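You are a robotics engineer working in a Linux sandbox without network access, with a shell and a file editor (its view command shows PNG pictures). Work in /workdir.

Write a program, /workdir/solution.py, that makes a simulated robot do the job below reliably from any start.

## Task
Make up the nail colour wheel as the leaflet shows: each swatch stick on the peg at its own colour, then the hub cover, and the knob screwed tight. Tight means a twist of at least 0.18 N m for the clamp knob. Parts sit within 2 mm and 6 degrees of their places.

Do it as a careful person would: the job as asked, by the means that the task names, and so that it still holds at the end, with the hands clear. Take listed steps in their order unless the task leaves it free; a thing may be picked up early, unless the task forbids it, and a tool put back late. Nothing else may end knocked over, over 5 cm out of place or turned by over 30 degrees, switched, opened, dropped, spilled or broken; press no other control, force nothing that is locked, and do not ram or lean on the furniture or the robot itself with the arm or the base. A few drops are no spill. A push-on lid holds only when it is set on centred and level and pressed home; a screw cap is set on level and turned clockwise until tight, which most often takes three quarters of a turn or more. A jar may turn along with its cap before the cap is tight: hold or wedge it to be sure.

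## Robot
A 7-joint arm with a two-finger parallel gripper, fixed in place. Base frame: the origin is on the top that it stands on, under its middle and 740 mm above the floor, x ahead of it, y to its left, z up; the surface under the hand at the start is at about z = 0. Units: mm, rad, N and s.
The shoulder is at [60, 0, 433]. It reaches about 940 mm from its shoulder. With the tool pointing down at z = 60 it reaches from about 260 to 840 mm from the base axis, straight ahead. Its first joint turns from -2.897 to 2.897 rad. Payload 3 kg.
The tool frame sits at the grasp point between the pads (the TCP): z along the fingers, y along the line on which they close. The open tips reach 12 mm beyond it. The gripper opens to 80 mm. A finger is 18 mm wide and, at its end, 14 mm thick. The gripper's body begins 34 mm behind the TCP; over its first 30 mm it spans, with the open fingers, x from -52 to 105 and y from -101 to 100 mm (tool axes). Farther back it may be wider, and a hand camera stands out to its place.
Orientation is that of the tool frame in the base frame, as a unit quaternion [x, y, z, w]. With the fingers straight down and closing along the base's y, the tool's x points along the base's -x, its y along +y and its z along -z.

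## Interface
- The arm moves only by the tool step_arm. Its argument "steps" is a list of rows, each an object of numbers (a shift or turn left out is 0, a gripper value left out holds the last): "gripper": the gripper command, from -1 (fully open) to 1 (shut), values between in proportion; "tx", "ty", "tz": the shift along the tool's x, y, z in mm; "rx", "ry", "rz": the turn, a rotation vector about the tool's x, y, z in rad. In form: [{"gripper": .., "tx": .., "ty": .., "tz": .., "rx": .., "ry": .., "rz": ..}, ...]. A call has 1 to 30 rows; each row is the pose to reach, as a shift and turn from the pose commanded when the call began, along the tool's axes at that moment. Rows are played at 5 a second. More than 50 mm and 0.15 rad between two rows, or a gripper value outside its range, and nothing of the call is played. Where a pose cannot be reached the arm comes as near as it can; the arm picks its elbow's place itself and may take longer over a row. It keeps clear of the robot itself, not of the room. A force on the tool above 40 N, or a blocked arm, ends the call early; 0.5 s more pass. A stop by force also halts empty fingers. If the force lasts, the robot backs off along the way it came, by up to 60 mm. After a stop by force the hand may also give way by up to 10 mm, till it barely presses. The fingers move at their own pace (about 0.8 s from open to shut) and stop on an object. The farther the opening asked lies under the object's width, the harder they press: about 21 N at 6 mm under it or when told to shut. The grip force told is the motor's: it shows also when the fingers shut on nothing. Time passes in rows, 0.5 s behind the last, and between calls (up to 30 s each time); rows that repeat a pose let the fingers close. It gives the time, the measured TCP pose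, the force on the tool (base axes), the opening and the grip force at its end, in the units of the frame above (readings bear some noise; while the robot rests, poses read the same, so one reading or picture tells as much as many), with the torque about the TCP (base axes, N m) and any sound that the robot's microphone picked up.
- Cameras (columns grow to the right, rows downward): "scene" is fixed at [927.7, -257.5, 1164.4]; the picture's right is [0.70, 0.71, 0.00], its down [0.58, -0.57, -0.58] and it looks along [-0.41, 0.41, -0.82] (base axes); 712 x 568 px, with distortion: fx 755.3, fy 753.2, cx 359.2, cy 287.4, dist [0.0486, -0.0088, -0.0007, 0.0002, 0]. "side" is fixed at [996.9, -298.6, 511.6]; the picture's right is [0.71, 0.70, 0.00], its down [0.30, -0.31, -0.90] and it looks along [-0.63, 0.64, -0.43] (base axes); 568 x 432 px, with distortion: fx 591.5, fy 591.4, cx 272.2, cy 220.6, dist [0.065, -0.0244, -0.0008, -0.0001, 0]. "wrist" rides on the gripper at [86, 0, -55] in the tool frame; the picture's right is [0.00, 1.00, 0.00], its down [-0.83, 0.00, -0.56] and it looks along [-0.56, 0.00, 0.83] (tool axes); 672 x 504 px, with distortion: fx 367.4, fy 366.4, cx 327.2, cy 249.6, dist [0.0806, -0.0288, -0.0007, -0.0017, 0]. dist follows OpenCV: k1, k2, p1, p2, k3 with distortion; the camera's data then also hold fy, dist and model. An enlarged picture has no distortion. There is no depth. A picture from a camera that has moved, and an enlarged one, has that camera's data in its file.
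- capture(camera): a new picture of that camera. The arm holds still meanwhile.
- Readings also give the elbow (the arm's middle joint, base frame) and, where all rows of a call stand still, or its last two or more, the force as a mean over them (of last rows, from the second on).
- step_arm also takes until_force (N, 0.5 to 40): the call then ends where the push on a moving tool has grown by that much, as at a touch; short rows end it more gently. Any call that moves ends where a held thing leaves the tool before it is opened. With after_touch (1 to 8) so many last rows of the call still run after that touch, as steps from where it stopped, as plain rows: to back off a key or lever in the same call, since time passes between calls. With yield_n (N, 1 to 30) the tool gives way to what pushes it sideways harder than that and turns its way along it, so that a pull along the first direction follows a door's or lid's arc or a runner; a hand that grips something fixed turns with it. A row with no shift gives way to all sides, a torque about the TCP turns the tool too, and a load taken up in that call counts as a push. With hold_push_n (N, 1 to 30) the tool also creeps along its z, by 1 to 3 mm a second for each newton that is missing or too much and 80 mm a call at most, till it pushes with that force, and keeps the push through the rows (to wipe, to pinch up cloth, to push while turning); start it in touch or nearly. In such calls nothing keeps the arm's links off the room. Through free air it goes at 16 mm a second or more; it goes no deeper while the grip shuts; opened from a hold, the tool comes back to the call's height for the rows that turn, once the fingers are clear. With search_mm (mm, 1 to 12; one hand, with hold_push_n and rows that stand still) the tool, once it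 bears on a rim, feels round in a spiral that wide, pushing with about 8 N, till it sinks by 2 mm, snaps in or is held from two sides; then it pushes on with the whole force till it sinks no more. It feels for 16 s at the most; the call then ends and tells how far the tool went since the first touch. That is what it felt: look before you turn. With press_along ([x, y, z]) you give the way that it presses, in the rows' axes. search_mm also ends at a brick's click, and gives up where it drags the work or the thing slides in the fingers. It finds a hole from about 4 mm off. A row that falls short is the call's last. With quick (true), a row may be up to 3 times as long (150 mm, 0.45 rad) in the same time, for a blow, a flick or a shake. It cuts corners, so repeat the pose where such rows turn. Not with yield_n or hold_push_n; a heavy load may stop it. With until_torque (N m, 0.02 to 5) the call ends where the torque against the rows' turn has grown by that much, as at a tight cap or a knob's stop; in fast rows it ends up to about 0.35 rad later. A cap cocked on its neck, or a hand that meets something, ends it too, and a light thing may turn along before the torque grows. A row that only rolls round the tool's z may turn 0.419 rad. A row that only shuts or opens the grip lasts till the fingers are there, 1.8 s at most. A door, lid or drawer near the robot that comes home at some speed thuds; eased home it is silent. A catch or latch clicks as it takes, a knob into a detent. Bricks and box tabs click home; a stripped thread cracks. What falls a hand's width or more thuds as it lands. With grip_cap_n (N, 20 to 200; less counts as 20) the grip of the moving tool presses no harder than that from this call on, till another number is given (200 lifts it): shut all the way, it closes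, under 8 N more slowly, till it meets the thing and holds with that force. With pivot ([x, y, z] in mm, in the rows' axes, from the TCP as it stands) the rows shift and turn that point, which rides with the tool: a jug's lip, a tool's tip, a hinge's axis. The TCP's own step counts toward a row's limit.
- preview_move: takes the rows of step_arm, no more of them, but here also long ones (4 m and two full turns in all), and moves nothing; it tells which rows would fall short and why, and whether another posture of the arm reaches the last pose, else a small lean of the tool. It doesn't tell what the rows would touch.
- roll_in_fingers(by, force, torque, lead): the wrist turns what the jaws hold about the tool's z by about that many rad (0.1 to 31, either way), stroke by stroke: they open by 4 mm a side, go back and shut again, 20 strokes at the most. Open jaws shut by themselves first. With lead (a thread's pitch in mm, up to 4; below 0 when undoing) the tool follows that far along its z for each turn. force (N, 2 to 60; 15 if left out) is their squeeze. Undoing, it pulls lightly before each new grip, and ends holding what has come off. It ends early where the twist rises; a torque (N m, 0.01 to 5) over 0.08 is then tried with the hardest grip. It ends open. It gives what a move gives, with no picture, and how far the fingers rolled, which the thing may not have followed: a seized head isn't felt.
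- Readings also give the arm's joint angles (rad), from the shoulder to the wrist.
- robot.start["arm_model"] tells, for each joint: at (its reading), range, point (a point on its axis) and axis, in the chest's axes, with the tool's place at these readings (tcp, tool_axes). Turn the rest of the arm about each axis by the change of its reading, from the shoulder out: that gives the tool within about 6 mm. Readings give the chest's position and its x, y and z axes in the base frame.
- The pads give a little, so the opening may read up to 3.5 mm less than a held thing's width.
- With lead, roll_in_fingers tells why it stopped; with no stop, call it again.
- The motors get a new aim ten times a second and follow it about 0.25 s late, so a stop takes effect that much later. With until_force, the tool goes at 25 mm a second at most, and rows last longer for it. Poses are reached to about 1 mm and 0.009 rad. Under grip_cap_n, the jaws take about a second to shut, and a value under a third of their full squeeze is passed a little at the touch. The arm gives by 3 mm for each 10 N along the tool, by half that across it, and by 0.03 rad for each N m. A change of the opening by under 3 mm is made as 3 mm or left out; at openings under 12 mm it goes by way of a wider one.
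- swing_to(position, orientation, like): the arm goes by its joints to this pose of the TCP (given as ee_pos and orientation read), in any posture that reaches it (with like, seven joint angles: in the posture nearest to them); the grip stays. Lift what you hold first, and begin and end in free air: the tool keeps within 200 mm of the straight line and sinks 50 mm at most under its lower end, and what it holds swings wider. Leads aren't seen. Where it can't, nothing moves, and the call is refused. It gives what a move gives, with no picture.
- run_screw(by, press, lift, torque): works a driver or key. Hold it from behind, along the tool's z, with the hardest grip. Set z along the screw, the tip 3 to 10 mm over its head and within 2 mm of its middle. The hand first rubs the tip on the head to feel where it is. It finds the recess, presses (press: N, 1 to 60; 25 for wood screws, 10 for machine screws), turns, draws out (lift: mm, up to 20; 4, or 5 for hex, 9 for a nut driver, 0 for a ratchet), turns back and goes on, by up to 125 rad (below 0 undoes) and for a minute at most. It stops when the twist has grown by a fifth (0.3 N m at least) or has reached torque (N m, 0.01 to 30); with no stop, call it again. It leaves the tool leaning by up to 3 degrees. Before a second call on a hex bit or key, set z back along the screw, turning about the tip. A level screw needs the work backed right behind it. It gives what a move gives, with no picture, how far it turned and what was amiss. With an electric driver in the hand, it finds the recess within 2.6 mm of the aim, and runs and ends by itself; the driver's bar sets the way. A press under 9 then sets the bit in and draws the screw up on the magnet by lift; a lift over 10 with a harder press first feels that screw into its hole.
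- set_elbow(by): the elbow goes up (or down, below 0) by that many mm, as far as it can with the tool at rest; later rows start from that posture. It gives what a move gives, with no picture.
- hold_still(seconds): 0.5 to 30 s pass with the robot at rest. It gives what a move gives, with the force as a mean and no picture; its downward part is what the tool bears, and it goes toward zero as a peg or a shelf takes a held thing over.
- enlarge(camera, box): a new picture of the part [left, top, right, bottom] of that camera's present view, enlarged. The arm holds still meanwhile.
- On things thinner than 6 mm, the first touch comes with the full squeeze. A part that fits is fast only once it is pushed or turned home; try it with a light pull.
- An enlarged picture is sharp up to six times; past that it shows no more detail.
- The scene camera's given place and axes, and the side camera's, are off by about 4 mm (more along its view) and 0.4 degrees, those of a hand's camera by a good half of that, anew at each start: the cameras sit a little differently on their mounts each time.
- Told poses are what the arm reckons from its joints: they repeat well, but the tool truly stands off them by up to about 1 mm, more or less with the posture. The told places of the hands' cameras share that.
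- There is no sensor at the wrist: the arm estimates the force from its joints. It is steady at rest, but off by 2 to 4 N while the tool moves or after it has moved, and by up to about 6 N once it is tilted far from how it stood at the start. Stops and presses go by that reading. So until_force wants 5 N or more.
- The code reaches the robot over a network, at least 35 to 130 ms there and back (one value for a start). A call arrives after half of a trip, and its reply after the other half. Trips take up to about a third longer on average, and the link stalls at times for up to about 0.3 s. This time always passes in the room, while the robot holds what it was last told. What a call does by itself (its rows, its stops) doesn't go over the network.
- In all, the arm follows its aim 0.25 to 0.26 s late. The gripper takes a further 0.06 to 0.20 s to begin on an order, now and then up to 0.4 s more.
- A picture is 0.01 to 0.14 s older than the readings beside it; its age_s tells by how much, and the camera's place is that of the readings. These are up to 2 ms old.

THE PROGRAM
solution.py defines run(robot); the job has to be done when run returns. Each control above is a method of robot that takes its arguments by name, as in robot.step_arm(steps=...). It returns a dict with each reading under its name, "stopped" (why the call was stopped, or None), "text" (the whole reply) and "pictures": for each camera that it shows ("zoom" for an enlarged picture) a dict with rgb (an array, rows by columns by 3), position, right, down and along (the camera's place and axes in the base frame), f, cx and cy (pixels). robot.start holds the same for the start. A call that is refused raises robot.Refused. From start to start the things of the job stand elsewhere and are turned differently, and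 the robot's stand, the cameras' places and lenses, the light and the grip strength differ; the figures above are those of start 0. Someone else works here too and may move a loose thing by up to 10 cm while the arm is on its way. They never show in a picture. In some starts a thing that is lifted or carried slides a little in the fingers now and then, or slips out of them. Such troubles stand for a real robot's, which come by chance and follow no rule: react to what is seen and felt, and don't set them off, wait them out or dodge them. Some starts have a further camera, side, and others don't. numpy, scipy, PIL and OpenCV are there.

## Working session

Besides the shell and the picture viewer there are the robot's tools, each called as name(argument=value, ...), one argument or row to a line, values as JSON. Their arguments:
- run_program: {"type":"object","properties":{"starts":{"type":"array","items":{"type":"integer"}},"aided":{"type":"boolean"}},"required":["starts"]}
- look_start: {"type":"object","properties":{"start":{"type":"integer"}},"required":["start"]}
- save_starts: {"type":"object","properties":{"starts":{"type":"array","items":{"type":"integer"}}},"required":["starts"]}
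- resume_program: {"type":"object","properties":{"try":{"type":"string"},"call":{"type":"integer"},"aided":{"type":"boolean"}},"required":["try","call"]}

Start 0 reads:
time_s: 0.0
ee_pos: [83.0, 393.8, 243.6]
orientation: [0.001, 1.0, 0.001, 0.0]
force: [0.0, 0.0, 0.0]
ft_torque: [0.0, 0.0, 0.0]
width: 80.0
grasp_force: 0.1
joint angles: [1.274, -0.08, 0.246, 2.745, 0.045, 0.473, 1.482]
elbow: [56.9, 58.0, 753.9]
chest position: [0.1, -0.1, 433.0]
chest axes: [[1.0, -0.0004, 0.0], [0.0004, 1.0, 0.0], [0.0, 0.0, 1.0]]
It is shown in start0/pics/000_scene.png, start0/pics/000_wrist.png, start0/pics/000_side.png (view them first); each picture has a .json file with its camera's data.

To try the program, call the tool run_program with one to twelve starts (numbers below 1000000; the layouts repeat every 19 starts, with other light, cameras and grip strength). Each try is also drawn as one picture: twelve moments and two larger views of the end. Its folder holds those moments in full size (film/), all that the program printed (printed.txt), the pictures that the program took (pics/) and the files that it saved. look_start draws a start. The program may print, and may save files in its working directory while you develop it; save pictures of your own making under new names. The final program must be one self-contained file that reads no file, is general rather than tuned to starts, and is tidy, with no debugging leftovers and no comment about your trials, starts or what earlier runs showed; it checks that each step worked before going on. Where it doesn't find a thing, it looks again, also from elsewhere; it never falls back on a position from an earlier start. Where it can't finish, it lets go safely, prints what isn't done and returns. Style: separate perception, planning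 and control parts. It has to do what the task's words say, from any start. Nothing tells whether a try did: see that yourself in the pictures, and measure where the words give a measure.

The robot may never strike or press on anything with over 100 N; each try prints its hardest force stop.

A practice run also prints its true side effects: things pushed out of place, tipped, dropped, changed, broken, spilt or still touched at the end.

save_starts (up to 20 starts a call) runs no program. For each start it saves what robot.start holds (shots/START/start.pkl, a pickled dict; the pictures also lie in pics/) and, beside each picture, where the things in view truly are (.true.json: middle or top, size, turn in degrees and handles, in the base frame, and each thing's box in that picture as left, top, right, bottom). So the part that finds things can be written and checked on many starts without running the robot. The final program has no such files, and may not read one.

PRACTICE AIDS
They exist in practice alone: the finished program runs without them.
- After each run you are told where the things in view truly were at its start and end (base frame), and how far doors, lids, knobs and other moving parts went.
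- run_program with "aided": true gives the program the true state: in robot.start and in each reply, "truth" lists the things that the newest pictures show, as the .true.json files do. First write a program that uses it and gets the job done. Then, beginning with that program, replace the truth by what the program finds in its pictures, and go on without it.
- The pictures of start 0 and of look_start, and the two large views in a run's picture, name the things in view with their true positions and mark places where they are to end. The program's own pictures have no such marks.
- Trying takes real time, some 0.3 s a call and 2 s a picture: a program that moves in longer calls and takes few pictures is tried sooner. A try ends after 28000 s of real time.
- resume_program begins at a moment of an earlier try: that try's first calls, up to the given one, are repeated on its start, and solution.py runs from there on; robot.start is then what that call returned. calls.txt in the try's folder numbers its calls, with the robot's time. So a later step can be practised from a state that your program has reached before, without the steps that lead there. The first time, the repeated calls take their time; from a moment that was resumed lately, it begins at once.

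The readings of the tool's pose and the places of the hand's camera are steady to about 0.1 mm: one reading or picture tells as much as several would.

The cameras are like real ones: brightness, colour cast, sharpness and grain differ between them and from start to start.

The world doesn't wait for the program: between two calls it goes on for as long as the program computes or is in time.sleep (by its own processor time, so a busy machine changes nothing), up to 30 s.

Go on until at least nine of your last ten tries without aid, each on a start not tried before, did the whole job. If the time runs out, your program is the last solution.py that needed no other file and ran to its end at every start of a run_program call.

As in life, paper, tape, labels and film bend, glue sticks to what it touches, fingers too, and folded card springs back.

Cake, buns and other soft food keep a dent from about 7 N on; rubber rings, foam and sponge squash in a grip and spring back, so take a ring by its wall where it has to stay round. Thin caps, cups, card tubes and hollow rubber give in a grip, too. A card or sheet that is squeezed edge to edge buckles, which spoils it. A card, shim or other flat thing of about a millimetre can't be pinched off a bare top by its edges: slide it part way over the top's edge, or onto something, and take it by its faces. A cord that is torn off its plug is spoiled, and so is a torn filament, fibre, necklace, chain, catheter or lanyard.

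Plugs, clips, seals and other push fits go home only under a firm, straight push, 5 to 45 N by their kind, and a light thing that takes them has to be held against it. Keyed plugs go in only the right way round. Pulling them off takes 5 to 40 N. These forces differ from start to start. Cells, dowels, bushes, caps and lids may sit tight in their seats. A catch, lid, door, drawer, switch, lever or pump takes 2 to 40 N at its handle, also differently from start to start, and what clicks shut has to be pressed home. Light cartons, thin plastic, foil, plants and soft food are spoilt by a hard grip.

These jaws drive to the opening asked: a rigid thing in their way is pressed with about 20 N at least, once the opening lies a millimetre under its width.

```bash
cd /workdir; ls -laR . | head -50; nproc; python3 -c "import cv2, scipy, numpy; print(cv2.__version__, scipy.__version__, numpy.__version__)"; python3 --version
```

```text
.:
total 16
drwxr-xr-x  4 agent agent 4096 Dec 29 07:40 .
drwxr-xr-x 22 root  root  4096 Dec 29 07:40 ..
drwxr-xr-x  2 agent agent 4096 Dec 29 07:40 pics
drwxr-xr-x  3 agent agent 4096 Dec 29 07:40 start0

./pics:
total 8
drwxr-xr-x 2 agent agent 4096 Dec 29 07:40 .
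drwxr-xr-x 4 agent agent 4096 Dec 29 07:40 ..

./start0:
total 12
drwxr-xr-x 3 agent agent 4096 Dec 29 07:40 .
drwxr-xr-x 4 agent agent 4096 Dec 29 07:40 ..
drwxr-xr-x 2 agent agent 4096 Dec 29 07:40 pics

./start0/pics:
total 1360
drwxr-xr-x 2 agent agent   4096 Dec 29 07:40 .
drwxr-xr-x 3 agent agent   4096 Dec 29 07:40 ..
-rw-r--r-- 1 agent agent    273 Jan  1  1970 000_scene.json
-rw-r--r-- 1 agent agent 590738 Jan  1  1970 000_scene.png
-rw-r--r-- 1 agent agent    274 Jan  1  1970 000_side.json
-rw-r--r-- 1 agent agent 353207 Jan  1  1970 000_side.png
-rw-r--r-- 1 agent agent    272 Jan  1  1970 000_wrist.json
-rw-r--r-- 1 agent agent 420108 Jan  1  1970 000_wrist.png
2
4.12.0 1.16.1 2.3.5
Python 3.13.15
```

View /workdir/start0/pics/000_scene.png

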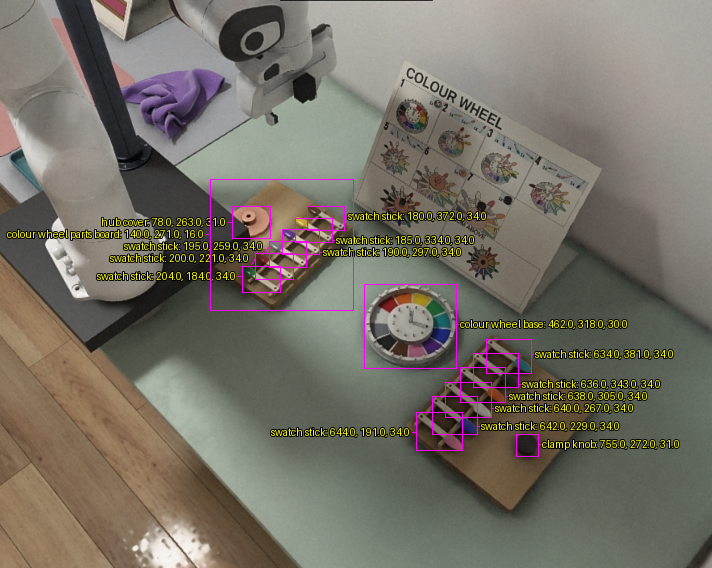

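View /workdir/start0/pics/000_wrist.png

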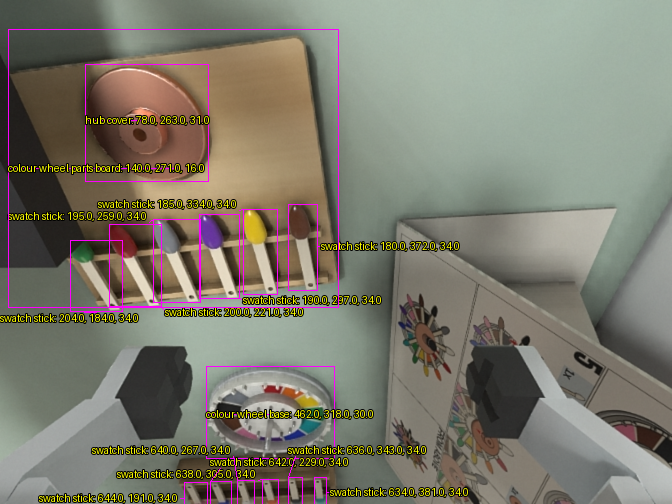

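View /workdir/start0/pics/000_side.png

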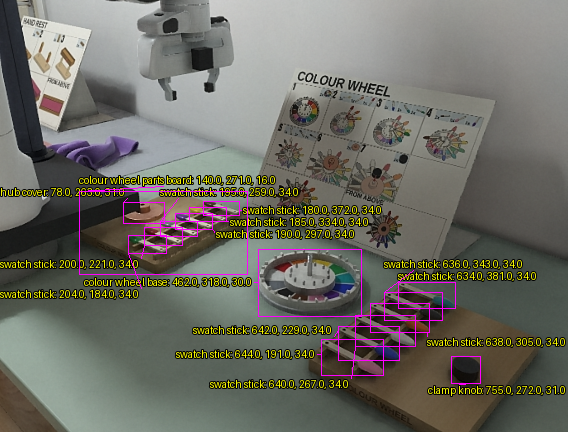

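save_starts(
  starts=[0,1,2,3,4,5,6,7,8,9,10,11,12,13,14,15,16,17,18],
)

```text
shots/0: start.pkl, pics/000_scene.true.json, pics/000_wrist.true.json, pics/000_side.true.json
shots/1: start.pkl, pics/000_scene.true.json, pics/000_wrist.true.json, pics/000_side.true.json
shots/2: start.pkl, pics/000_scene.true.json, pics/000_wrist.true.json, pics/000_side.true.json
shots/3: start.pkl, pics/000_scene.true.json, pics/000_wrist.true.json, pics/000_side.true.json
shots/4: start.pkl, pics/000_scene.true.json, pics/000_wrist.true.json, pics/000_side.true.json
shots/5: start.pkl, pics/000_scene.true.json, pics/000_wrist.true.json, pics/000_side.true.json
shots/6: start.pkl, pics/000_scene.true.json, pics/000_wrist.true.json, pics/000_side.true.json
shots/7: start.pkl, pics/000_scene.true.json, pics/000_wrist.true.json, pics/000_side.true.json
shots/8: start.pkl, pics/000_scene.true.json, pics/000_wrist.true.json, pics/000_side.true.json
shots/9: start.pkl, pics/000_scene.true.json, pics/000_wrist.true.json, pics/000_side.true.json
shots/10: start.pkl, pics/000_scene.true.json, pics/000_wrist.true.json, pics/000_side.true.json
shots/11: start.pkl, pics/000_scene.true.json, pics/000_wrist.true.json, pics/000_side.true.json
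shots/12: start.pkl, pics/000_scene.true.json, pics/000_wrist.true.json, pics/000_side.true.json
shots/13: start.pkl, pics/000_scene.true.json, pics/000_wrist.true.json, pics/000_side.true.json
shots/14: start.pkl, pics/000_scene.true.json, pics/000_wrist.true.json, pics/000_side.true.json
shots/15: start.pkl, pics/000_scene.true.json, pics/000_wrist.true.json, pics/000_side.true.json
shots/16: start.pkl, pics/000_scene.true.json, pics/000_wrist.true.json, pics/000_side.true.json
shots/17: start.pkl, pics/000_scene.true.json, pics/000_wrist.true.json, pics/000_side.true.json
shots/18: start.pkl, pics/000_scene.true.json, pics/000_wrist.true.json, pics/000_side.true.json
```

```bash
cd /workdir; cat start0/pics/*.json; ls -R shots | head -30
```

```text
{"position": [927.7, -257.5, 1164.4], "right": [0.7032, 0.711, 0.0], "down": [0.5804, -0.574, -0.5776], "along": [-0.4107, 0.4062, -0.8163], "f": 755.3, "cx": 359.2, "cy": 287.4, "fy": 753.2, "dist": [0.0486, -0.0088, -0.0007, 0.0002, 0], "model": "radial", "age_s": 0.035}{"position": [996.9, -298.6, 511.6], "right": [0.7115, 0.7027, 0.0], "down": [0.3041, -0.3079, -0.9015], "along": [-0.6335, 0.6415, -0.4327], "f": 591.5, "cx": 272.2, "cy": 220.6, "fy": 591.4, "dist": [0.065, -0.0244, -0.0008, -0.0001, 0], "model": "radial", "age_s": 0.039}{"position": [-2.4, 394.5, 298.5], "right": [0.0029, 1.0, 0.0019], "down": [0.8277, -0.0035, 0.5612], "along": [0.5612, -0.0001, -0.8277], "f": 367.4, "cx": 327.2, "cy": 249.6, "fy": 366.4, "dist": [0.0806, -0.0288, -0.0007, -0.0017, 0], "model": "radial", "age_s": 0.028}shots:
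0
1
10
11
12
13
14
15
16
17
18
2
3
4
5
6
7
8
9

shots/0:
pics
start.pkl

shots/0/pics:
000_scene.json
000_scene.png
000_scene.true.json
000_side.json
```

```bash
cd /workdir; cat shots/0/pics/000_scene.true.json; echo; python3 -c "
import pickle
d=pickle.load(open('shots/0/start.pkl','rb'))
for k,v in d.items():
    if k=='pictures':
        for c,p in v.items(): print(c,{a:(b if a!='rgb' else b.shape) for a,b in p.items()})
    else: print(k,repr(v))
"
```

```text
{"time_s": 0.0, "things": [{"name": "colour wheel base", "centre": [462.0, 318.0, 30.0], "size": [166.0, 166.0, 60.0], "yaw": 85.0, "tilt": 0, "foot_top_z": [0.0, 60.0], "box": [364, 284, 456, 368]}, {"name": "swatch stick", "centre": [200.0, 221.0, 34.0], "size": [89.0, 18.0, 7.0], "yaw": -173.0, "tilt": 0, "foot_top_z": [31.0, 38.0], "box": [255, 253, 293, 279]}, {"name": "swatch stick", "centre": [638.0, 305.0, 34.0], "size": [89.0, 18.0, 7.0], "yaw": 3.0, "tilt": 0, "foot_top_z": [31.0, 38.0], "box": [460, 367, 505, 402]}, {"name": "swatch stick", "centre": [185.0, 334.0, 34.0], "size": [89.0, 18.0, 7.0], "yaw": -173.0, "tilt": 0, "foot_top_z": [31.0, 38.0], "box": [295, 218, 332, 242]}, {"name": "swatch stick", "centre": [204.0, 184.0, 34.0], "size": [89.0, 18.0, 7.0], "yaw": -173.0, "tilt": 0, "foot_top_z": [31.0, 38.0], "box": [242, 266, 280, 292]}, {"name": "swatch stick", "centre": [634.0, 381.0, 34.0], "size": [89.0, 18.0, 7.0], "yaw": 3.0, "tilt": 0, "foot_top_z": [31.0, 38.0], "box": [486, 339, 531, 373]}, {"name": "swatch stick", "centre": [642.0, 229.0, 34.0], "size": [89.0, 18.0, 7.0], "yaw": 3.0, "tilt": 0, "foot_top_z": [31.0, 38.0], "box": [432, 396, 477, 434]}, {"name": "swatch stick", "centre": [190.0, 297.0, 34.0], "size": [89.0, 18.0, 7.0], "yaw": -173.0, "tilt": 0, "foot_top_z": [31.0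, 38.0], "box": [282, 229, 319, 254]}, {"name": "swatch stick", "centre": [644.0, 191.0, 34.0], "size": [89.0, 18.0, 7.0], "yaw": 3.0, "tilt": 0, "foot_top_z": [31.0, 38.0], "box": [416, 412, 462, 450]}, {"name": "swatch stick", "centre": [180.0, 372.0, 34.0], "size": [89.0, 18.0, 7.0], "yaw": -173.0, "tilt": 0, "foot_top_z": [31.0, 38.0], "box": [307, 206, 344, 230]}, {"name": "swatch stick", "centre": [636.0, 343.0, 34.0], "size": [89.0, 18.0, 7.0], "yaw": 3.0, "tilt": 0, "foot_top_z": [31.0, 38.0], "box": [473, 353, 518, 387]}, {"name": "swatch stick", "centre": [195.0, 259.0, 34.0], "size": [89.0, 18.0, 7.0], "yaw": -173.0, "tilt": 0, "foot_top_z": [31.0, 38.0], "box": [269, 241, 306, 267]}, {"name": "swatch stick", "centre": [640.0, 267.0, 34.0], "size": [89.0, 18.0, 7.0], "yaw": 3.0, "tilt": 0, "foot_top_z": [31.0, 38.0], "box": [445, 382, 491, 417]}, {"name": "hub cover", "centre": [78.0, 263.0, 31.0], "size": [80.0, 80.0, 21.0], "yaw": -173.0, "tilt": 0, "foot_top_z": [20.0, 41.0], "box": [232, 206, 270, 238]}, {"name": "clamp knob", "centre": [755.0, 272.0, 31.0], "size": [32.0, 32.0, 21.0], "yaw": -177.0, "tilt": 0, "foot_top_z": [20.0, 41.0], "box": [516, 434, 538, 456]}, {"name": "colour wheel parts board", "centre": [140.0, 271.0, 16.0], "size": [210.0, 240.0, 31.0], "yaw": 7.0, "tilt": 0, "foot_top_z": [0.0, 31.0], "box": [210, 179, 353, 310]}]}
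stopped None
text 'time_s: 0.0\nee_pos: [83.0, 393.8, 243.6]\norientation: [0.001, 1.0, 0.001, 0.0]\nforce: [0.0, 0.0, 0.0]\nft_torque: [0.0, 0.0, 0.0]\nwidth: 80.0\ngrasp_force: 0.1\njoint angles: [1.274, -0.08, 0.246, 2.745, 0.045, 0.473, 1.482]\nelbow: [56.9, 58.0, 753.9]\nchest position: [0.1, -0.1, 433.0]\nchest axes: [[1.0, -0.0004, 0.0], [0.0004, 1.0, 0.0], [0.0, 0.0, 1.0]]'
time_s 0.0
ee_pos [83.0, 393.8, 243.6]
orientation [0.001, 1.0, 0.001, 0.0]
force [0.0, 0.0, 0.0]
ft_torque [0.0, 0.0, 0.0]
width 80.0
grasp_force 0.1
joint angles [1.274, -0.08, 0.246, 2.745, 0.045, 0.473, 1.482]
elbow [56.9, 58.0, 753.9]
chest position [0.1, -0.1, 433.0]
chest axes [[1.0, -0.0004, 0.0], [0.0004, 1.0, 0.0], [0.0, 0.0, 1.0]]
scene {'position': array([ 927.7, -257.5, 1164.4]), 'right': array([0.7032, 0.711 , 0.    ]), 'down': array([ 0.5804, -0.574 , -0.5776]), 'along': array([-0.4107,  0.4062, -0.8163]), 'f': 755.3, 'cx': 359.2, 'cy': 287.4, 'fy': 753.2, 'dist': array([ 0.0486, -0.0088, -0.0007,  0.0002,  0.    ]), 'model': 'radial', 'age_s': 0.035, 'rgb': (568, 712, 3)}
wrist {'position': array([ -2.4, 394.5, 298.5]), 'right': array([0.0029, 1.    , 0.0019]), 'down': array([ 0.8277, -0.0035,  0.5612]), 'along': array([ 5.612e-01, -1.000e-04, -8.277e-01]), 'f': 367.4, 'cx': 327.2, 'cy': 249.6, 'fy': 366.4, 'dist': array([ 0.0806, -0.0288, -0.0007, -0.0017,  0.    ]), 'model': 'radial', 'age_s': 0.028, 'rgb': (504, 672, 3)}
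side {'position': array([ 996.9, -298.6,  511.6]), 'right': array([0.7115, 0.7027, 0.    ]), 'down': array([ 0.3041, -0.3079, -0.9015]), 'along': array([-0.6335,  0.6415, -0.4327]), 'f': 591.5, 'cx': 272.2, 'cy': 220.6, 'fy': 591.4, 'dist': array([ 0.065 , -0.0244, -0.0008, -0.0001,  0.    ]), 'model': 'radial', 'age_s': 0.039, 'rgb': (432, 568, 3)}
arm_model {'at': [1.27461, -0.08098, 0.24679, 2.74593, 0.04468, 0.47246, 1.48213], 'range': [[-2.86234, 2.86234], [-1.72788, 1.72788], [-2.86234, 2.86234], [0.10472, 3.03687], [-2.86234, 2.86234], [-0.57596, 3.12414], [-3.64774, 2.07694]], 'point': [[60.0, 0.0, 0.0], [60.0, 0.0, 0.0], [52.5, -24.5, 315.0], [56.5, 57.7, 321.5], [75.0, 305.8, 17.6], [75.0, 305.8, 17.6], [82.9, 393.7, -89.2]], 'axis': [[0.0, 0.0, 1.0], [-0.9564, 0.2919, 0.0], [-0.0236, -0.0774, 0.9967], [-0.9985, 0.0502, -0.0198], [0.0405, 0.4552, -0.8895], [-0.9959, 0.0899, 0.0007], [-0.0005, 0.0021, -1.0]], 'slides': [False, False, False, False, False, False, False], 'tcp': [82.8, 393.9, -189.2], 'tool_axes': [[-1.0, 0.0014, 0.0005], [0.0014, 1.0, 0.0021], [-0.0005, 0.0021, -1.0]]}
```

```bash
cd /workdir; mkdir -p dev; python3 -c "
import pickle, numpy as np, cv2
ims=[]
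for s in range(19):
    d=pickle.load(open(f'shots/{s}/start.pkl','rb'))
    print(s,list(d['pictures']),d['ee_pos'],d['orientation'],[p['rgb'].shape for p in d['pictures'].values()], [round(p['f']) for p in d['pictures'].values()],d['pictures']['scene']['position'])
    im=d['pictures']['scene']['rgb'][:,:,::-1]
    im=cv2.resize(im,(500,400)); cv2.putText(im,str(s),(5,25),0,1,(0,255,255),2)
    ims.append(im)
ims.append(ims[0]*0)
cv2.imwrite('dev/all1.png',np.vstack([np.hstack(ims[i*4:i*4+4]) for i in range(3)]))
cv2.imwrite('dev/all2.png',np.vstack([np.hstack(ims[i*4:i*4+4]) for i in range(3,5)]))
"
```

```text
0 ['scene', 'wrist', 'side'] [83.0, 393.8, 243.6] [0.001, 1.0, 0.001, 0.0] [(568, 712, 3), (504, 672, 3), (432, 568, 3)] [755, 367, 592] [ 927.7 -257.5 1164.4]
1 ['scene', 'wrist', 'side'] [508.9, 192.7, 337.6] [0.0, 1.0, 0.001, 0.0] [(568, 712, 3), (504, 672, 3), (432, 568, 3)] [621, 367, 562] [393.  627.2 723.3]
2 ['scene', 'wrist', 'side'] [116.9, 388.1, 303.6] [0.0, 1.0, 0.0, 0.0] [(568, 712, 3), (504, 672, 3), (432, 568, 3)] [713, 367, 592] [ 887.9 -225.   720.6]
3 ['scene', 'wrist', 'side'] [395.3, 256.9, 272.3] [0.0, 1.0, 0.0, 0.0] [(568, 712, 3), (504, 672, 3), (432, 568, 3)] [755, 367, 539] [ 840.7 -196.4  798.5]
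4 ['scene', 'wrist', 'side'] [515.6, 24.9, 336.1] [0.0, 1.0, 0.0, 0.0] [(568, 712, 3), (504, 672, 3), (432, 568, 3)] [568, 367, 592] [-146.5  423.4  801.8]
5 ['scene', 'wrist', 'side'] [384.9, 247.7, 247.5] [0.0, 1.0, 0.001, 0.0] [(568, 712, 3), (504, 672, 3), (432, 568, 3)] [706, 367, 538] [977.2 538.9 627.8]
6 ['scene', 'wrist', 'side'] [483.5, -40.3, 307.5] [0.001, 1.0, 0.0, 0.0] [(568, 712, 3), (504, 672, 3), (432, 568, 3)] [665, 367, 576] [ 974.8 -104.7  766.8]
7 ['scene', 'wrist', 'side'] [516.8, 5.3, 328.9] [0.001, 1.0, 0.0, 0.0] [(568, 712, 3), (504, 672, 3), (432, 568, 3)] [608, 367, 592] [864.8  92.8 841.8]
8 ['scene', 'wrist', 'side'] [481.8, -57.2, 259.8] [0.0, 1.0, 0.0, 0.0] [(568, 712, 3), (504, 672, 3), (432, 568, 3)] [754, 367, 560] [ 906.3 -237.7  719.7]
9 ['scene', 'wrist', 'side'] [393.9, 283.4, 283.7] [0.0, 1.0, 0.0, 0.0] [(568, 712, 3), (504, 672, 3), (432, 568, 3)] [703, 367, 533] [864.  529.  719.6]
10 ['scene', 'wrist', 'side'] [481.0, -64.6, 282.1] [0.002, 1.0, 0.0, -0.001] [(568, 712, 3), (504, 672, 3), (432, 568, 3)] [610, 367, 504] [ 923.3 -142.   851.1]
11 ['scene', 'wrist', 'side'] [202.9, 436.2, 317.8] [0.0, 1.0, 0.0, 0.0] [(568, 712, 3), (504, 672, 3), (432, 568, 3)] [622, 367, 592] [ 925.2 -117.4  781.7]
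12 ['scene', 'wrist', 'side'] [531.5, 170.1, 291.8] [0.0, 1.0, 0.0, 0.001] [(568, 712, 3), (504, 672, 3), (432, 568, 3)] [313, 367, 518] [220.3 499.4 723.2]
13 ['scene', 'wrist', 'side'] [463.7, 313.6, 349.2] [0.0, 1.0, 0.0, 0.0] [(568, 712, 3), (504, 672, 3), (432, 568, 3)] [743, 367, 539] [ 967.6 -229.2  629.1]
14 ['scene', 'wrist', 'side'] [500.1, 251.0, 243.4] [0.0, 1.0, 0.0, 0.0] [(568, 712, 3), (504, 672, 3), (432, 568, 3)] [709, 367, 533] [ 985.  -298.3  667.3]
15 ['scene', 'wrist', 'side'] [509.9, 15.6, 271.4] [0.0, 1.0, 0.0, 0.001] [(568, 712, 3), (504, 672, 3), (432, 568, 3)] [588, 367, 573] [882.5 -51.8 879.9]
16 ['scene', 'wrist', 'side'] [478.3, 80.6, 284.8] [0.0, 1.0, 0.0, 0.0] [(568, 712, 3), (504, 672, 3), (432, 568, 3)] [755, 367, 592] [ 974.3 -337.5  674.2]
17 ['scene', 'wrist', 'side'] [261.8, 440.4, 297.8] [0.001, 1.0, 0.001, 0.0] [(568, 712, 3), (504, 672, 3), (432, 568, 3)] [729, 367, 592] [ 916.9 -308.9  636.8]
18 ['scene', 'wrist', 'side'] [627.4, 240.2, 241.5] [0.0, 1.0, 0.0, 0.0] [(568, 712, 3), (504, 672, 3), (432, 568, 3)] [751, 367, 592] [1047.9 -303.9  604. ]
```

View /workdir/dev/all1.png

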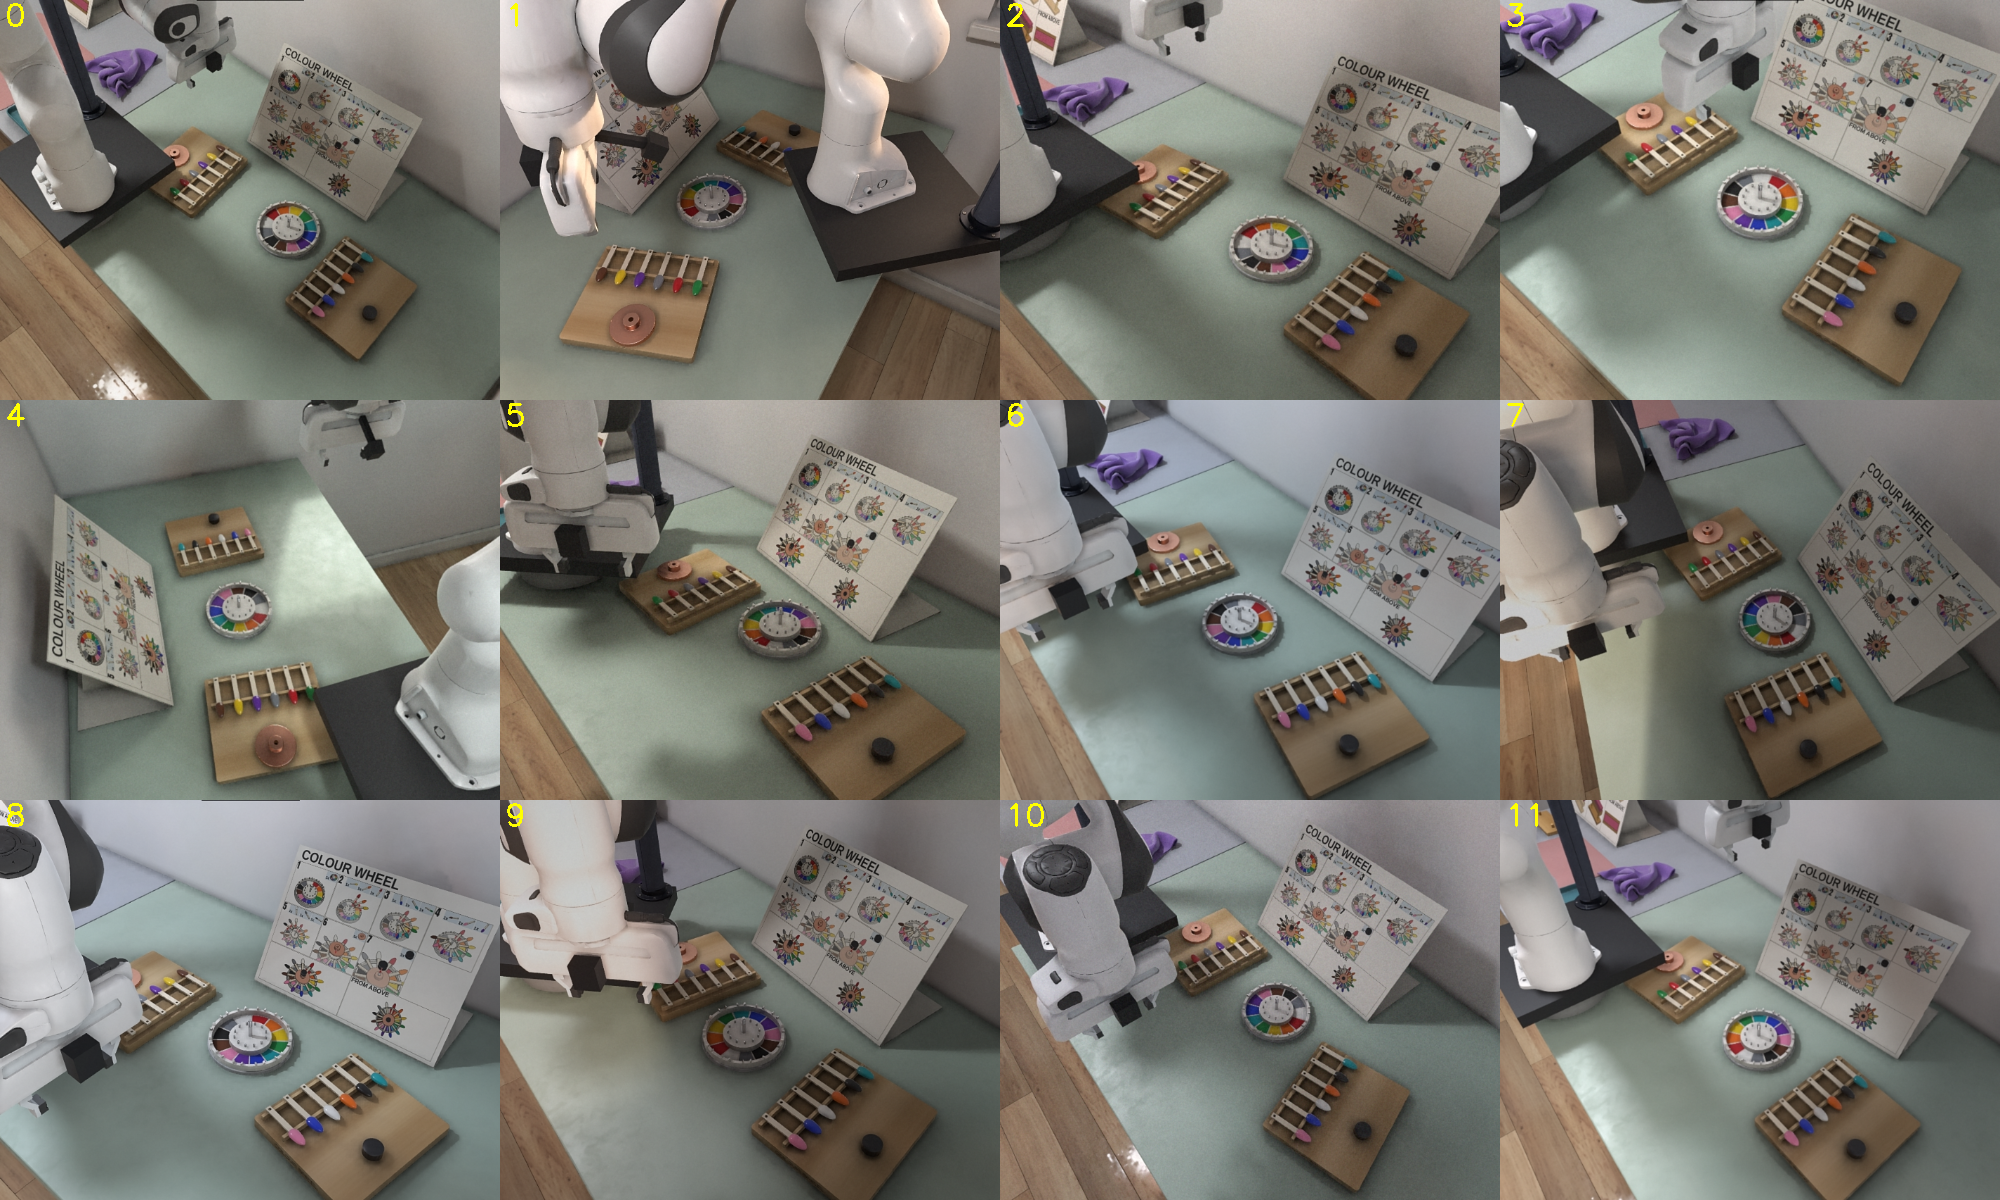

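View /workdir/dev/all2.png

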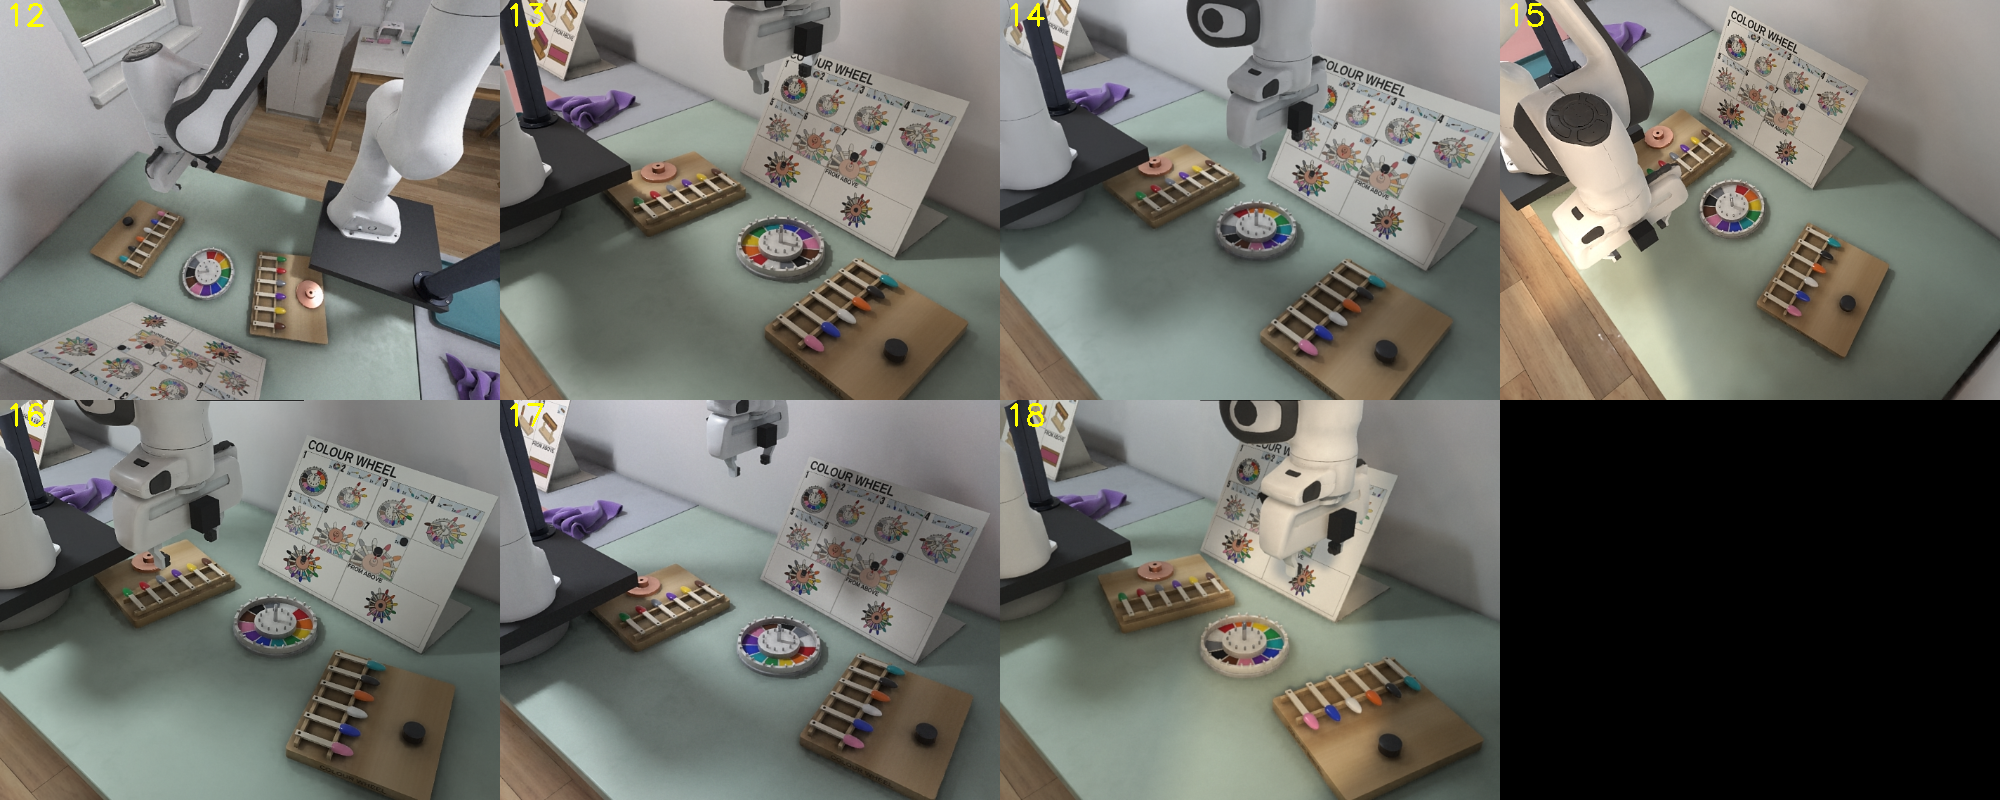

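```bash
cd /workdir; python3 -c "
import json,glob,pickle
for s in range(19):
    T={}
    for f in glob.glob(f'shots/{s}/pics/*.true.json'):
        for t in json.load(open(f))['things']:
            T[(t['name'],tuple(t['centre']))]=t
    d=pickle.load(open(f'shots/{s}/start.pkl','rb'))
    print(s, 'chest',d['chest position'],d['chest axes'][0], 'q',d['joint angles'])
    for k,t in sorted(T.items()):
        if t['name']!='swatch stick': print('   ',t['name'],t['centre'],t['size'],t['yaw'],t['foot_top_z'])
    print('    sticks',[(int(t['centre'][0]),int(t['centre'][1]),int(t['yaw'])) for k,t in sorted(T.items()) if t['name']=='swatch stick'])
"
```

```text
0 chest [0.1, -0.1, 433.0] [1.0, -0.0004, 0.0] q [1.274, -0.08, 0.246, 2.745, 0.045, 0.473, 1.482]
    clamp knob [755.0, 272.0, 31.0] [32.0, 32.0, 21.0] -177.0 [20.0, 41.0]
    colour wheel base [462.0, 318.0, 30.0] [166.0, 166.0, 60.0] 85.0 [0.0, 60.0]
    colour wheel parts board [140.0, 271.0, 16.0] [210.0, 240.0, 31.0] 7.0 [0.0, 31.0]
    hub cover [78.0, 263.0, 31.0] [80.0, 80.0, 21.0] -173.0 [20.0, 41.0]
    sticks [(180, 372, -173), (185, 334, -173), (190, 297, -173), (195, 259, -173), (200, 221, -173), (204, 184, -173), (634, 381, 3), (636, 343, 3), (638, 305, 3), (640, 267, 3), (642, 229, 3), (644, 191, 3)]
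1 chest [0.1, 0.0, 433.1] [1.0, -0.0002, 0.0] q [0.37, -0.049, 0.037, 2.389, 0.003, 0.799, 0.403]
    clamp knob [67.0, -297.0, 31.0] [32.0, 32.0, 21.0] 39.0 [20.0, 41.0]
    colour wheel base [326.0, -100.0, 30.0] [166.0, 166.0, 60.0] -67.0 [0.0, 60.0]
    colour wheel parts board [491.0, 133.0, 16.0] [210.0, 240.0, 31.0] -113.0 [0.0, 31.0]
    hub cover [515.0, 191.0, 31.0] [80.0, 80.0, 21.0] 67.0 [20.0, 41.0]
    sticks [(108, -166, -141), (132, -195, -141), (156, -225, -141), (180, -254, -141), (204, -283, -141), (228, -313, -141), (383, 121, 67), (418, 106, 67), (453, 92, 67), (488, 77, 67), (523, 62, 67), (558, 48, 67)]
2 chest [0.1, 0.1, 432.8] [1.0, -0.0004, 0.0] q [1.37, -0.253, 0.059, 2.723, 0.024, 0.672, 1.408]
    clamp knob [748.0, 269.0, 31.0] [32.0, 32.0, 21.0] 180.0 [20.0, 41.0]
    colour wheel base [440.0, 300.0, 30.0] [166.0, 166.0, 60.0] 87.0 [0.0, 60.0]
    colour wheel parts board [133.0, 270.0, 16.0] [210.0, 240.0, 31.0] 8.0 [0.0, 31.0]
    hub cover [72.0, 262.0, 31.0] [80.0, 80.0, 21.0] -172.0 [20.0, 41.0]
    sticks [(173, 371, -172), (178, 334, -172), (183, 296, -172), (188, 258, -172), (193, 221, -172), (198, 183, -172), (633, 194, 0), (633, 232, 0), (633, 270, 0), (633, 308, 0), (633, 346, 0), (633, 384, 0)]
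3 chest [0.0, 0.1, 432.8] [1.0, 0.0, 0.0] q [0.604, -0.087, 0.051, 2.648, 0.009, 0.581, 0.648]
    clamp knob [762.0, 264.0, 31.0] [32.0, 32.0, 21.0] -174.0 [20.0, 41.0]
    colour wheel base [432.0, 299.0, 30.0] [166.0, 166.0, 60.0] 8.0 [0.0, 60.0]
    colour wheel parts board [163.0, 302.0, 16.0] [210.0, 240.0, 31.0] -6.0 [0.0, 31.0]
    hub cover [101.0, 308.0, 31.0] [80.0, 80.0, 21.0] 174.0 [20.0, 41.0]
    sticks [(206, 202, 174), (210, 240, 174), (214, 277, 174), (217, 315, 174), (221, 353, 174), (225, 391, 174), (635, 366, 6), (639, 329, 6), (643, 291, 6), (647, 253, 6), (651, 215, 6), (655, 177, 6)]
4 chest [-0.1, -0.0, 432.9] [1.0, 0.0, 0.0] q [0.009, -0.136, 0.047, 2.494, 0.009, 0.782, 0.049]
    clamp knob [764.0, 265.0, 31.0] [32.0, 32.0, 21.0] -179.0 [20.0, 41.0]
    colour wheel base [440.0, 283.0, 30.0] [166.0, 166.0, 60.0] 137.0 [0.0, 60.0]
    hub cover [93.0, 309.0, 31.0] [80.0, 80.0, 21.0] 174.0 [20.0, 41.0]
    sticks [(197, 202, 174), (201, 240, 174), (205, 278, 174), (210, 315, 174), (214, 353, 174), (218, 391, 174), (647, 378, 1), (648, 340, 1), (649, 264, 1), (649, 302, 1), (650, 188, 1), (650, 226, 1)]
5 chest [-0.1, -0.1, 433.0] [1.0, 0.0, 0.0] q [0.606, -0.054, 0.047, 2.702, 0.007, 0.494, 0.646]
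    clamp knob [500.0, 682.0, 31.0] [32.0, 32.0, 21.0] -140.0 [20.0, 41.0]
    colour wheel base [208.0, 517.0, 30.0] [166.0, 166.0, 60.0] -126.0 [0.0, 60.0]
    colour wheel parts board [85.0, 310.0, 16.0] [210.0, 240.0, 31.0] 45.0 [0.0, 31.0]
    hub cover [41.0, 266.0, 31.0] [80.0, 80.0, 21.0] -135.0 [20.0, 41.0]
    sticks [(55, 415, -135), (82, 388, -135), (109, 361, -135), (136, 335, -135), (163, 308, -135), (190, 281, -135), (338, 696, 40), (362, 667, 40), (387, 638, 40), (411, 609, 40), (436, 579, 40), (460, 550, 40)]
6 chest [0.0, 0.0, 433.0] [1.0, -0.0004, 0.0] q [0.117, -0.169, -0.216, 2.616, -0.058, 0.691, -0.052]
    clamp knob [765.0, 250.0, 31.0] [32.0, 32.0, 21.0] 168.0 [20.0, 41.0]
    colour wheel base [415.0, 280.0, 30.0] [166.0, 166.0, 60.0] 11.0 [0.0, 60.0]
    hub cover [87.0, 283.0, 31.0] [80.0, 80.0, 21.0] 170.0 [20.0, 41.0]
    sticks [(184, 170, 170), (190, 207, 170), (197, 244, 170), (203, 282, 170), (210, 319, 170), (216, 357, 170), (636, 201, -12), (644, 238, -12), (653, 275, -12), (661, 312, -12), (669, 349, -12), (677, 387, -12)]
7 chest [0.0, -0.1, 433.0] [1.0, -0.0004, 0.0] q [0.012, -0.12, 0.0, 2.499, 0.0, 0.763, 0.012]
    clamp knob [693.0, 272.0, 31.0] [32.0, 32.0, 21.0] -177.0 [20.0, 41.0]
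    colour wheel base [398.0, 335.0, 30.0] [166.0, 166.0, 60.0] -82.0 [0.0, 60.0]
    colour wheel parts board [630.0, 288.0, 16.0] [210.0, 240.0, 31.0] 3.0 [0.0, 31.0]
    hub cover [94.0, 279.0, 31.0] [80.0, 80.0, 21.0] -168.0 [20.0, 41.0]
    sticks [(186, 396, -168), (194, 359, -168), (202, 322, -168), (211, 285, -168), (219, 248, -168), (227, 211, -168), (572, 380, 3), (574, 342, 3), (576, 304, 3), (578, 267, 3), (580, 229, 3), (582, 191, 3)]
8 chest [-0.3, -0.2, 433.1] [1.0, 0.0, 0.0] q [0.682, -0.066, -0.831, 2.641, -0.094, 0.548, -0.066]
    clamp knob [741.0, 241.0, 31.0] [32.0, 32.0, 21.0] 169.0 [20.0, 41.0]
    colour wheel base [430.0, 320.0, 30.0] [166.0, 166.0, 60.0] 23.0 [0.0, 60.0]
    hub cover [109.0, 272.0, 31.0] [80.0, 80.0, 21.0] 178.0 [20.0, 41.0]
    sticks [(222, 173, 178), (223, 211, 178), (224, 249, 178), (225, 287, 178), (226, 325, 178), (227, 363, 178), (613, 190, -11), (621, 227, -11), (628, 265, -11), (636, 302, -11), (643, 339, -11), (651, 376, -11)]
9 chest [0.1, 0.0, 433.1] [1.0, 0.0002, 0.0] q [0.661, -0.075, 0.042, 2.592, 0.005, 0.623, 0.7]
    clamp knob [425.0, 668.0, 31.0] [32.0, 32.0, 21.0] -126.0 [20.0, 41.0]
    colour wheel base [197.0, 436.0, 30.0] [166.0, 166.0, 60.0] -138.0 [0.0, 60.0]
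    colour wheel parts board [372.0, 630.0, 16.0] [210.0, 240.0, 31.0] 54.0 [0.0, 31.0]
    hub cover [-33.0, 256.0, 31.0] [80.0, 80.0, 21.0] -142.0 [20.0, 41.0]
    sticks [(0, 402, -142), (23, 372, -142), (47, 342, -142), (70, 312, -142), (93, 282, -142), (117, 252, -142), (264, 643, 54), (295, 620, 54), (326, 598, 54), (356, 576, 54), (387, 553, 54), (418, 531, 54)]
10 chest [-0.0, 0.0, 433.0] [1.0, -0.0004, 0.0] q [0.389, -0.12, -0.555, 2.63, -0.11, 0.618, -0.07]
    clamp knob [816.0, 207.0, 31.0] [32.0, 32.0, 21.0] -164.0 [20.0, 41.0]
    colour wheel base [485.0, 268.0, 30.0] [166.0, 166.0, 60.0] -73.0 [0.0, 60.0]
    hub cover [156.0, 260.0, 31.0] [80.0, 80.0, 21.0] 178.0 [20.0, 41.0]
    sticks [(267, 161, 178), (269, 199, 178), (270, 237, 178), (272, 275, 178), (273, 313, 178), (275, 351, 178), (673, 284, 16), (684, 248, 16), (694, 212, 16), (705, 175, 16), (716, 139, 16), (727, 102, 16)]
11 chest [0.0, -0.0, 433.0] [1.0, 0.0, 0.0] q [1.197, -0.093, 0.056, 2.501, 0.009, 0.731, 1.248]
    clamp knob [759.0, 245.0, 31.0] [32.0, 32.0, 21.0] -178.0 [20.0, 41.0]
    colour wheel base [440.0, 276.0, 30.0] [166.0, 166.0, 60.0] 169.0 [0.0, 60.0]
    colour wheel leaflet [445.0, 541.0, 133.0] [420.0, 193.0, 265.0] 9.0 [0.0, 265.0]
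    hub cover [99.0, 244.0, 31.0] [80.0, 80.0, 21.0] -170.0 [20.0, 41.0]
    sticks [(195, 358, -170), (202, 321, -170), (209, 284, -170), (216, 246, -170), (223, 209, -170), (230, 171, -170), (641, 356, 2), (642, 318, 2), (643, 280, 2), (644, 242, 2), (645, 204, 2), (646, 166, 2)]
12 chest [-0.0, -0.0, 433.0] [1.0, -0.0004, 0.0] q [0.344, 0.072, 0.002, 2.379, 0.0, 0.689, 0.347]
    clamp knob [790.0, 251.0, 31.0] [32.0, 32.0, 21.0] 176.0 [20.0, 41.0]
    colour wheel base [440.0, 315.0, 30.0] [166.0, 166.0, 60.0] -161.0 [0.0, 60.0]
    colour wheel parts board [730.0, 275.0, 16.0] [210.0, 240.0, 31.0] -4.0 [0.0, 31.0]
    hub cover [122.0, 274.0, 31.0] [80.0, 80.0, 21.0] -166.0 [20.0, 41.0]
    sticks [(212, 393, -166), (221, 356, -166), (230, 319, -166), (239, 282, -166), (248, 246, -166), (257, 209, -166), (670, 184, -4), (673, 222, -4), (675, 260, -4), (678, 298, -4), (680, 336, -4), (683, 374, -4)]
13 chest [-0.2, 0.2, 432.9] [1.0, 0.0, 0.0] q [0.651, -0.003, 0.009, 2.3, 0.0, 0.846, 0.66]
    clamp knob [746.0, 268.0, 31.0] [32.0, 32.0, 21.0] -179.0 [20.0, 41.0]
    colour wheel base [453.0, 334.0, 30.0] [166.0, 166.0, 60.0] 177.0 [0.0, 60.0]
    colour wheel leaflet [402.0, 564.0, 133.0] [420.0, 193.0, 265.0] 0.0 [0.0, 265.0]
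    hub cover [97.0, 309.0, 31.0] [80.0, 80.0, 21.0] 174.0 [20.0, 41.0]
    sticks [(203, 204, 174), (206, 241, 174), (210, 279, 174), (214, 317, 174), (217, 355, 174), (221, 393, 174), (629, 343, 1), (629, 381, 1), (630, 267, 1), (630, 305, 1), (631, 229, 1), (632, 191, 1)]
14 chest [0.1, 0.1, 433.2] [1.0, -0.0004, 0.0] q [0.501, 0.188, 0.017, 2.377, -0.005, 0.576, 0.52]
    clamp knob [791.0, 181.0, 31.0] [32.0, 32.0, 21.0] -178.0 [20.0, 41.0]
    colour wheel base [434.0, 265.0, 30.0] [166.0, 166.0, 60.0] 75.0 [0.0, 60.0]
    colour wheel leaflet [530.0, 509.0, 133.0] [420.0, 193.0, 265.0] -2.0 [0.0, 265.0]
    hub cover [116.0, 248.0, 31.0] [80.0, 80.0, 21.0] 178.0 [20.0, 41.0]
    sticks [(227, 149, 178), (229, 187, 178), (230, 225, 178), (231, 263, 178), (233, 301, 178), (234, 339, 178), (673, 293, 2), (674, 255, 2), (675, 217, 2), (676, 179, 2), (677, 141, 2), (678, 103, 2)]
15 chest [0.1, -0.2, 433.0] [1.0, 0.0, 0.0] q [0.576, -0.014, -0.543, 2.56, -0.014, 0.593, 0.045]
    clamp knob [793.0, 291.0, 31.0] [32.0, 32.0, 21.0] -163.0 [20.0, 41.0]
    colour wheel base [436.0, 269.0, 30.0] [166.0, 166.0, 60.0] 27.0 [0.0, 60.0]
    colour wheel parts board [728.0, 293.0, 16.0] [210.0, 240.0, 31.0] 17.0 [0.0, 31.0]
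    hub cover [132.0, 259.0, 31.0] [80.0, 80.0, 21.0] -175.0 [20.0, 41.0]
    sticks [(238, 364, -175), (242, 326, -175), (245, 288, -175), (248, 250, -175), (252, 212, -175), (255, 175, -175), (650, 369, 17), (661, 332, 17), (672, 296, 17), (682, 259, 17), (693, 223, 17), (704, 187, 17)]
16 chest [-0.1, -0.1, 433.0] [1.0, -0.0004, 0.0] q [0.147, -0.11, 0.045, 2.63, 0.009, 0.621, 0.185]
    clamp knob [811.0, 206.0, 31.0] [32.0, 32.0, 21.0] -164.0 [20.0, 41.0]
    colour wheel base [478.0, 282.0, 30.0] [166.0, 166.0, 60.0] -15.0 [0.0, 60.0]
    colour wheel parts board [746.0, 207.0, 16.0] [210.0, 240.0, 31.0] 16.0 [0.0, 31.0]
    hub cover [136.0, 253.0, 31.0] [80.0, 80.0, 21.0] 168.0 [20.0, 41.0]
    sticks [(229, 136, 168), (237, 174, 168), (245, 211, 168), (253, 248, 168), (260, 285, 168), (268, 322, 168), (668, 283, 16), (679, 247, 16), (690, 210, 16), (700, 174, 16), (711, 138, 16), (722, 101, 16)]
17 chest [0.0, -0.2, 432.9] [1.0, -0.0004, 0.0] q [1.136, 0.016, 0.005, 2.435, 0.0, 0.691, 1.141]
    clamp knob [768.0, 273.0, 31.0] [32.0, 32.0, 21.0] -171.0 [20.0, 41.0]
    colour wheel base [447.0, 313.0, 30.0] [166.0, 166.0, 60.0] -66.0 [0.0, 60.0]
    colour wheel leaflet [472.0, 559.0, 133.0] [420.0, 193.0, 265.0] -6.0 [0.0, 265.0]
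    hub cover [96.0, 260.0, 31.0] [80.0, 80.0, 21.0] 173.0 [20.0, 41.0]
    sticks [(198, 151, 173), (203, 188, 173), (208, 226, 173), (213, 264, 173), (218, 301, 173), (223, 339, 173), (636, 369, 9), (642, 331, 9), (648, 294, 9), (654, 256, 9), (660, 219, 9), (666, 181, 9)]
18 chest [0.2, -0.0, 433.0] [1.0, -0.0004, 0.0] q [0.384, 0.45, 0.017, 1.967, -0.012, 0.724, 0.408]
    clamp knob [822.0, 192.0, 31.0] [32.0, 32.0, 21.0] 162.0 [20.0, 41.0]
    colour wheel base [490.0, 224.0, 30.0] [166.0, 166.0, 60.0] 78.0 [0.0, 60.0]
    colour wheel parts board [769.0, 230.0, 16.0] [210.0, 240.0, 31.0] -18.0 [0.0, 31.0]
    hub cover [174.0, 253.0, 31.0] [80.0, 80.0, 21.0] 161.0 [20.0, 41.0]
    sticks [(253, 126, 161), (265, 162, 161), (277, 198, 161), (289, 234, 161), (301, 270, 161), (313, 306, 161), (689, 156, -18), (701, 193, -18), (713, 229, -18), (725, 265, -18), (736, 301, -18), (748, 337, -18)]
```

look_start(
  start=1,
)

```text
time_s: 0.0
ee_pos: [508.9, 192.7, 337.6]
orientation: [0.0, 1.0, 0.001, 0.0]
force: [0.0, 0.0, 0.0]
ft_torque: [0.0, 0.0, 0.0]
width: 79.9
grasp_force: 0.1
joint angles: [0.37, -0.049, 0.037, 2.389, 0.003, 0.799, 0.403]
elbow: [121.1, 27.1, 753.1]
chest position: [0.1, 0.0, 433.1]
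chest axes: [[1.0, -0.0002, 0.0], [0.0002, 1.0, 0.0], [0.0, 0.0, 1.0]]
pictures: runs/002_start1/pics/000_scene.png, runs/002_start1/pics/000_wrist.png, runs/002_start1/pics/000_side.png
```

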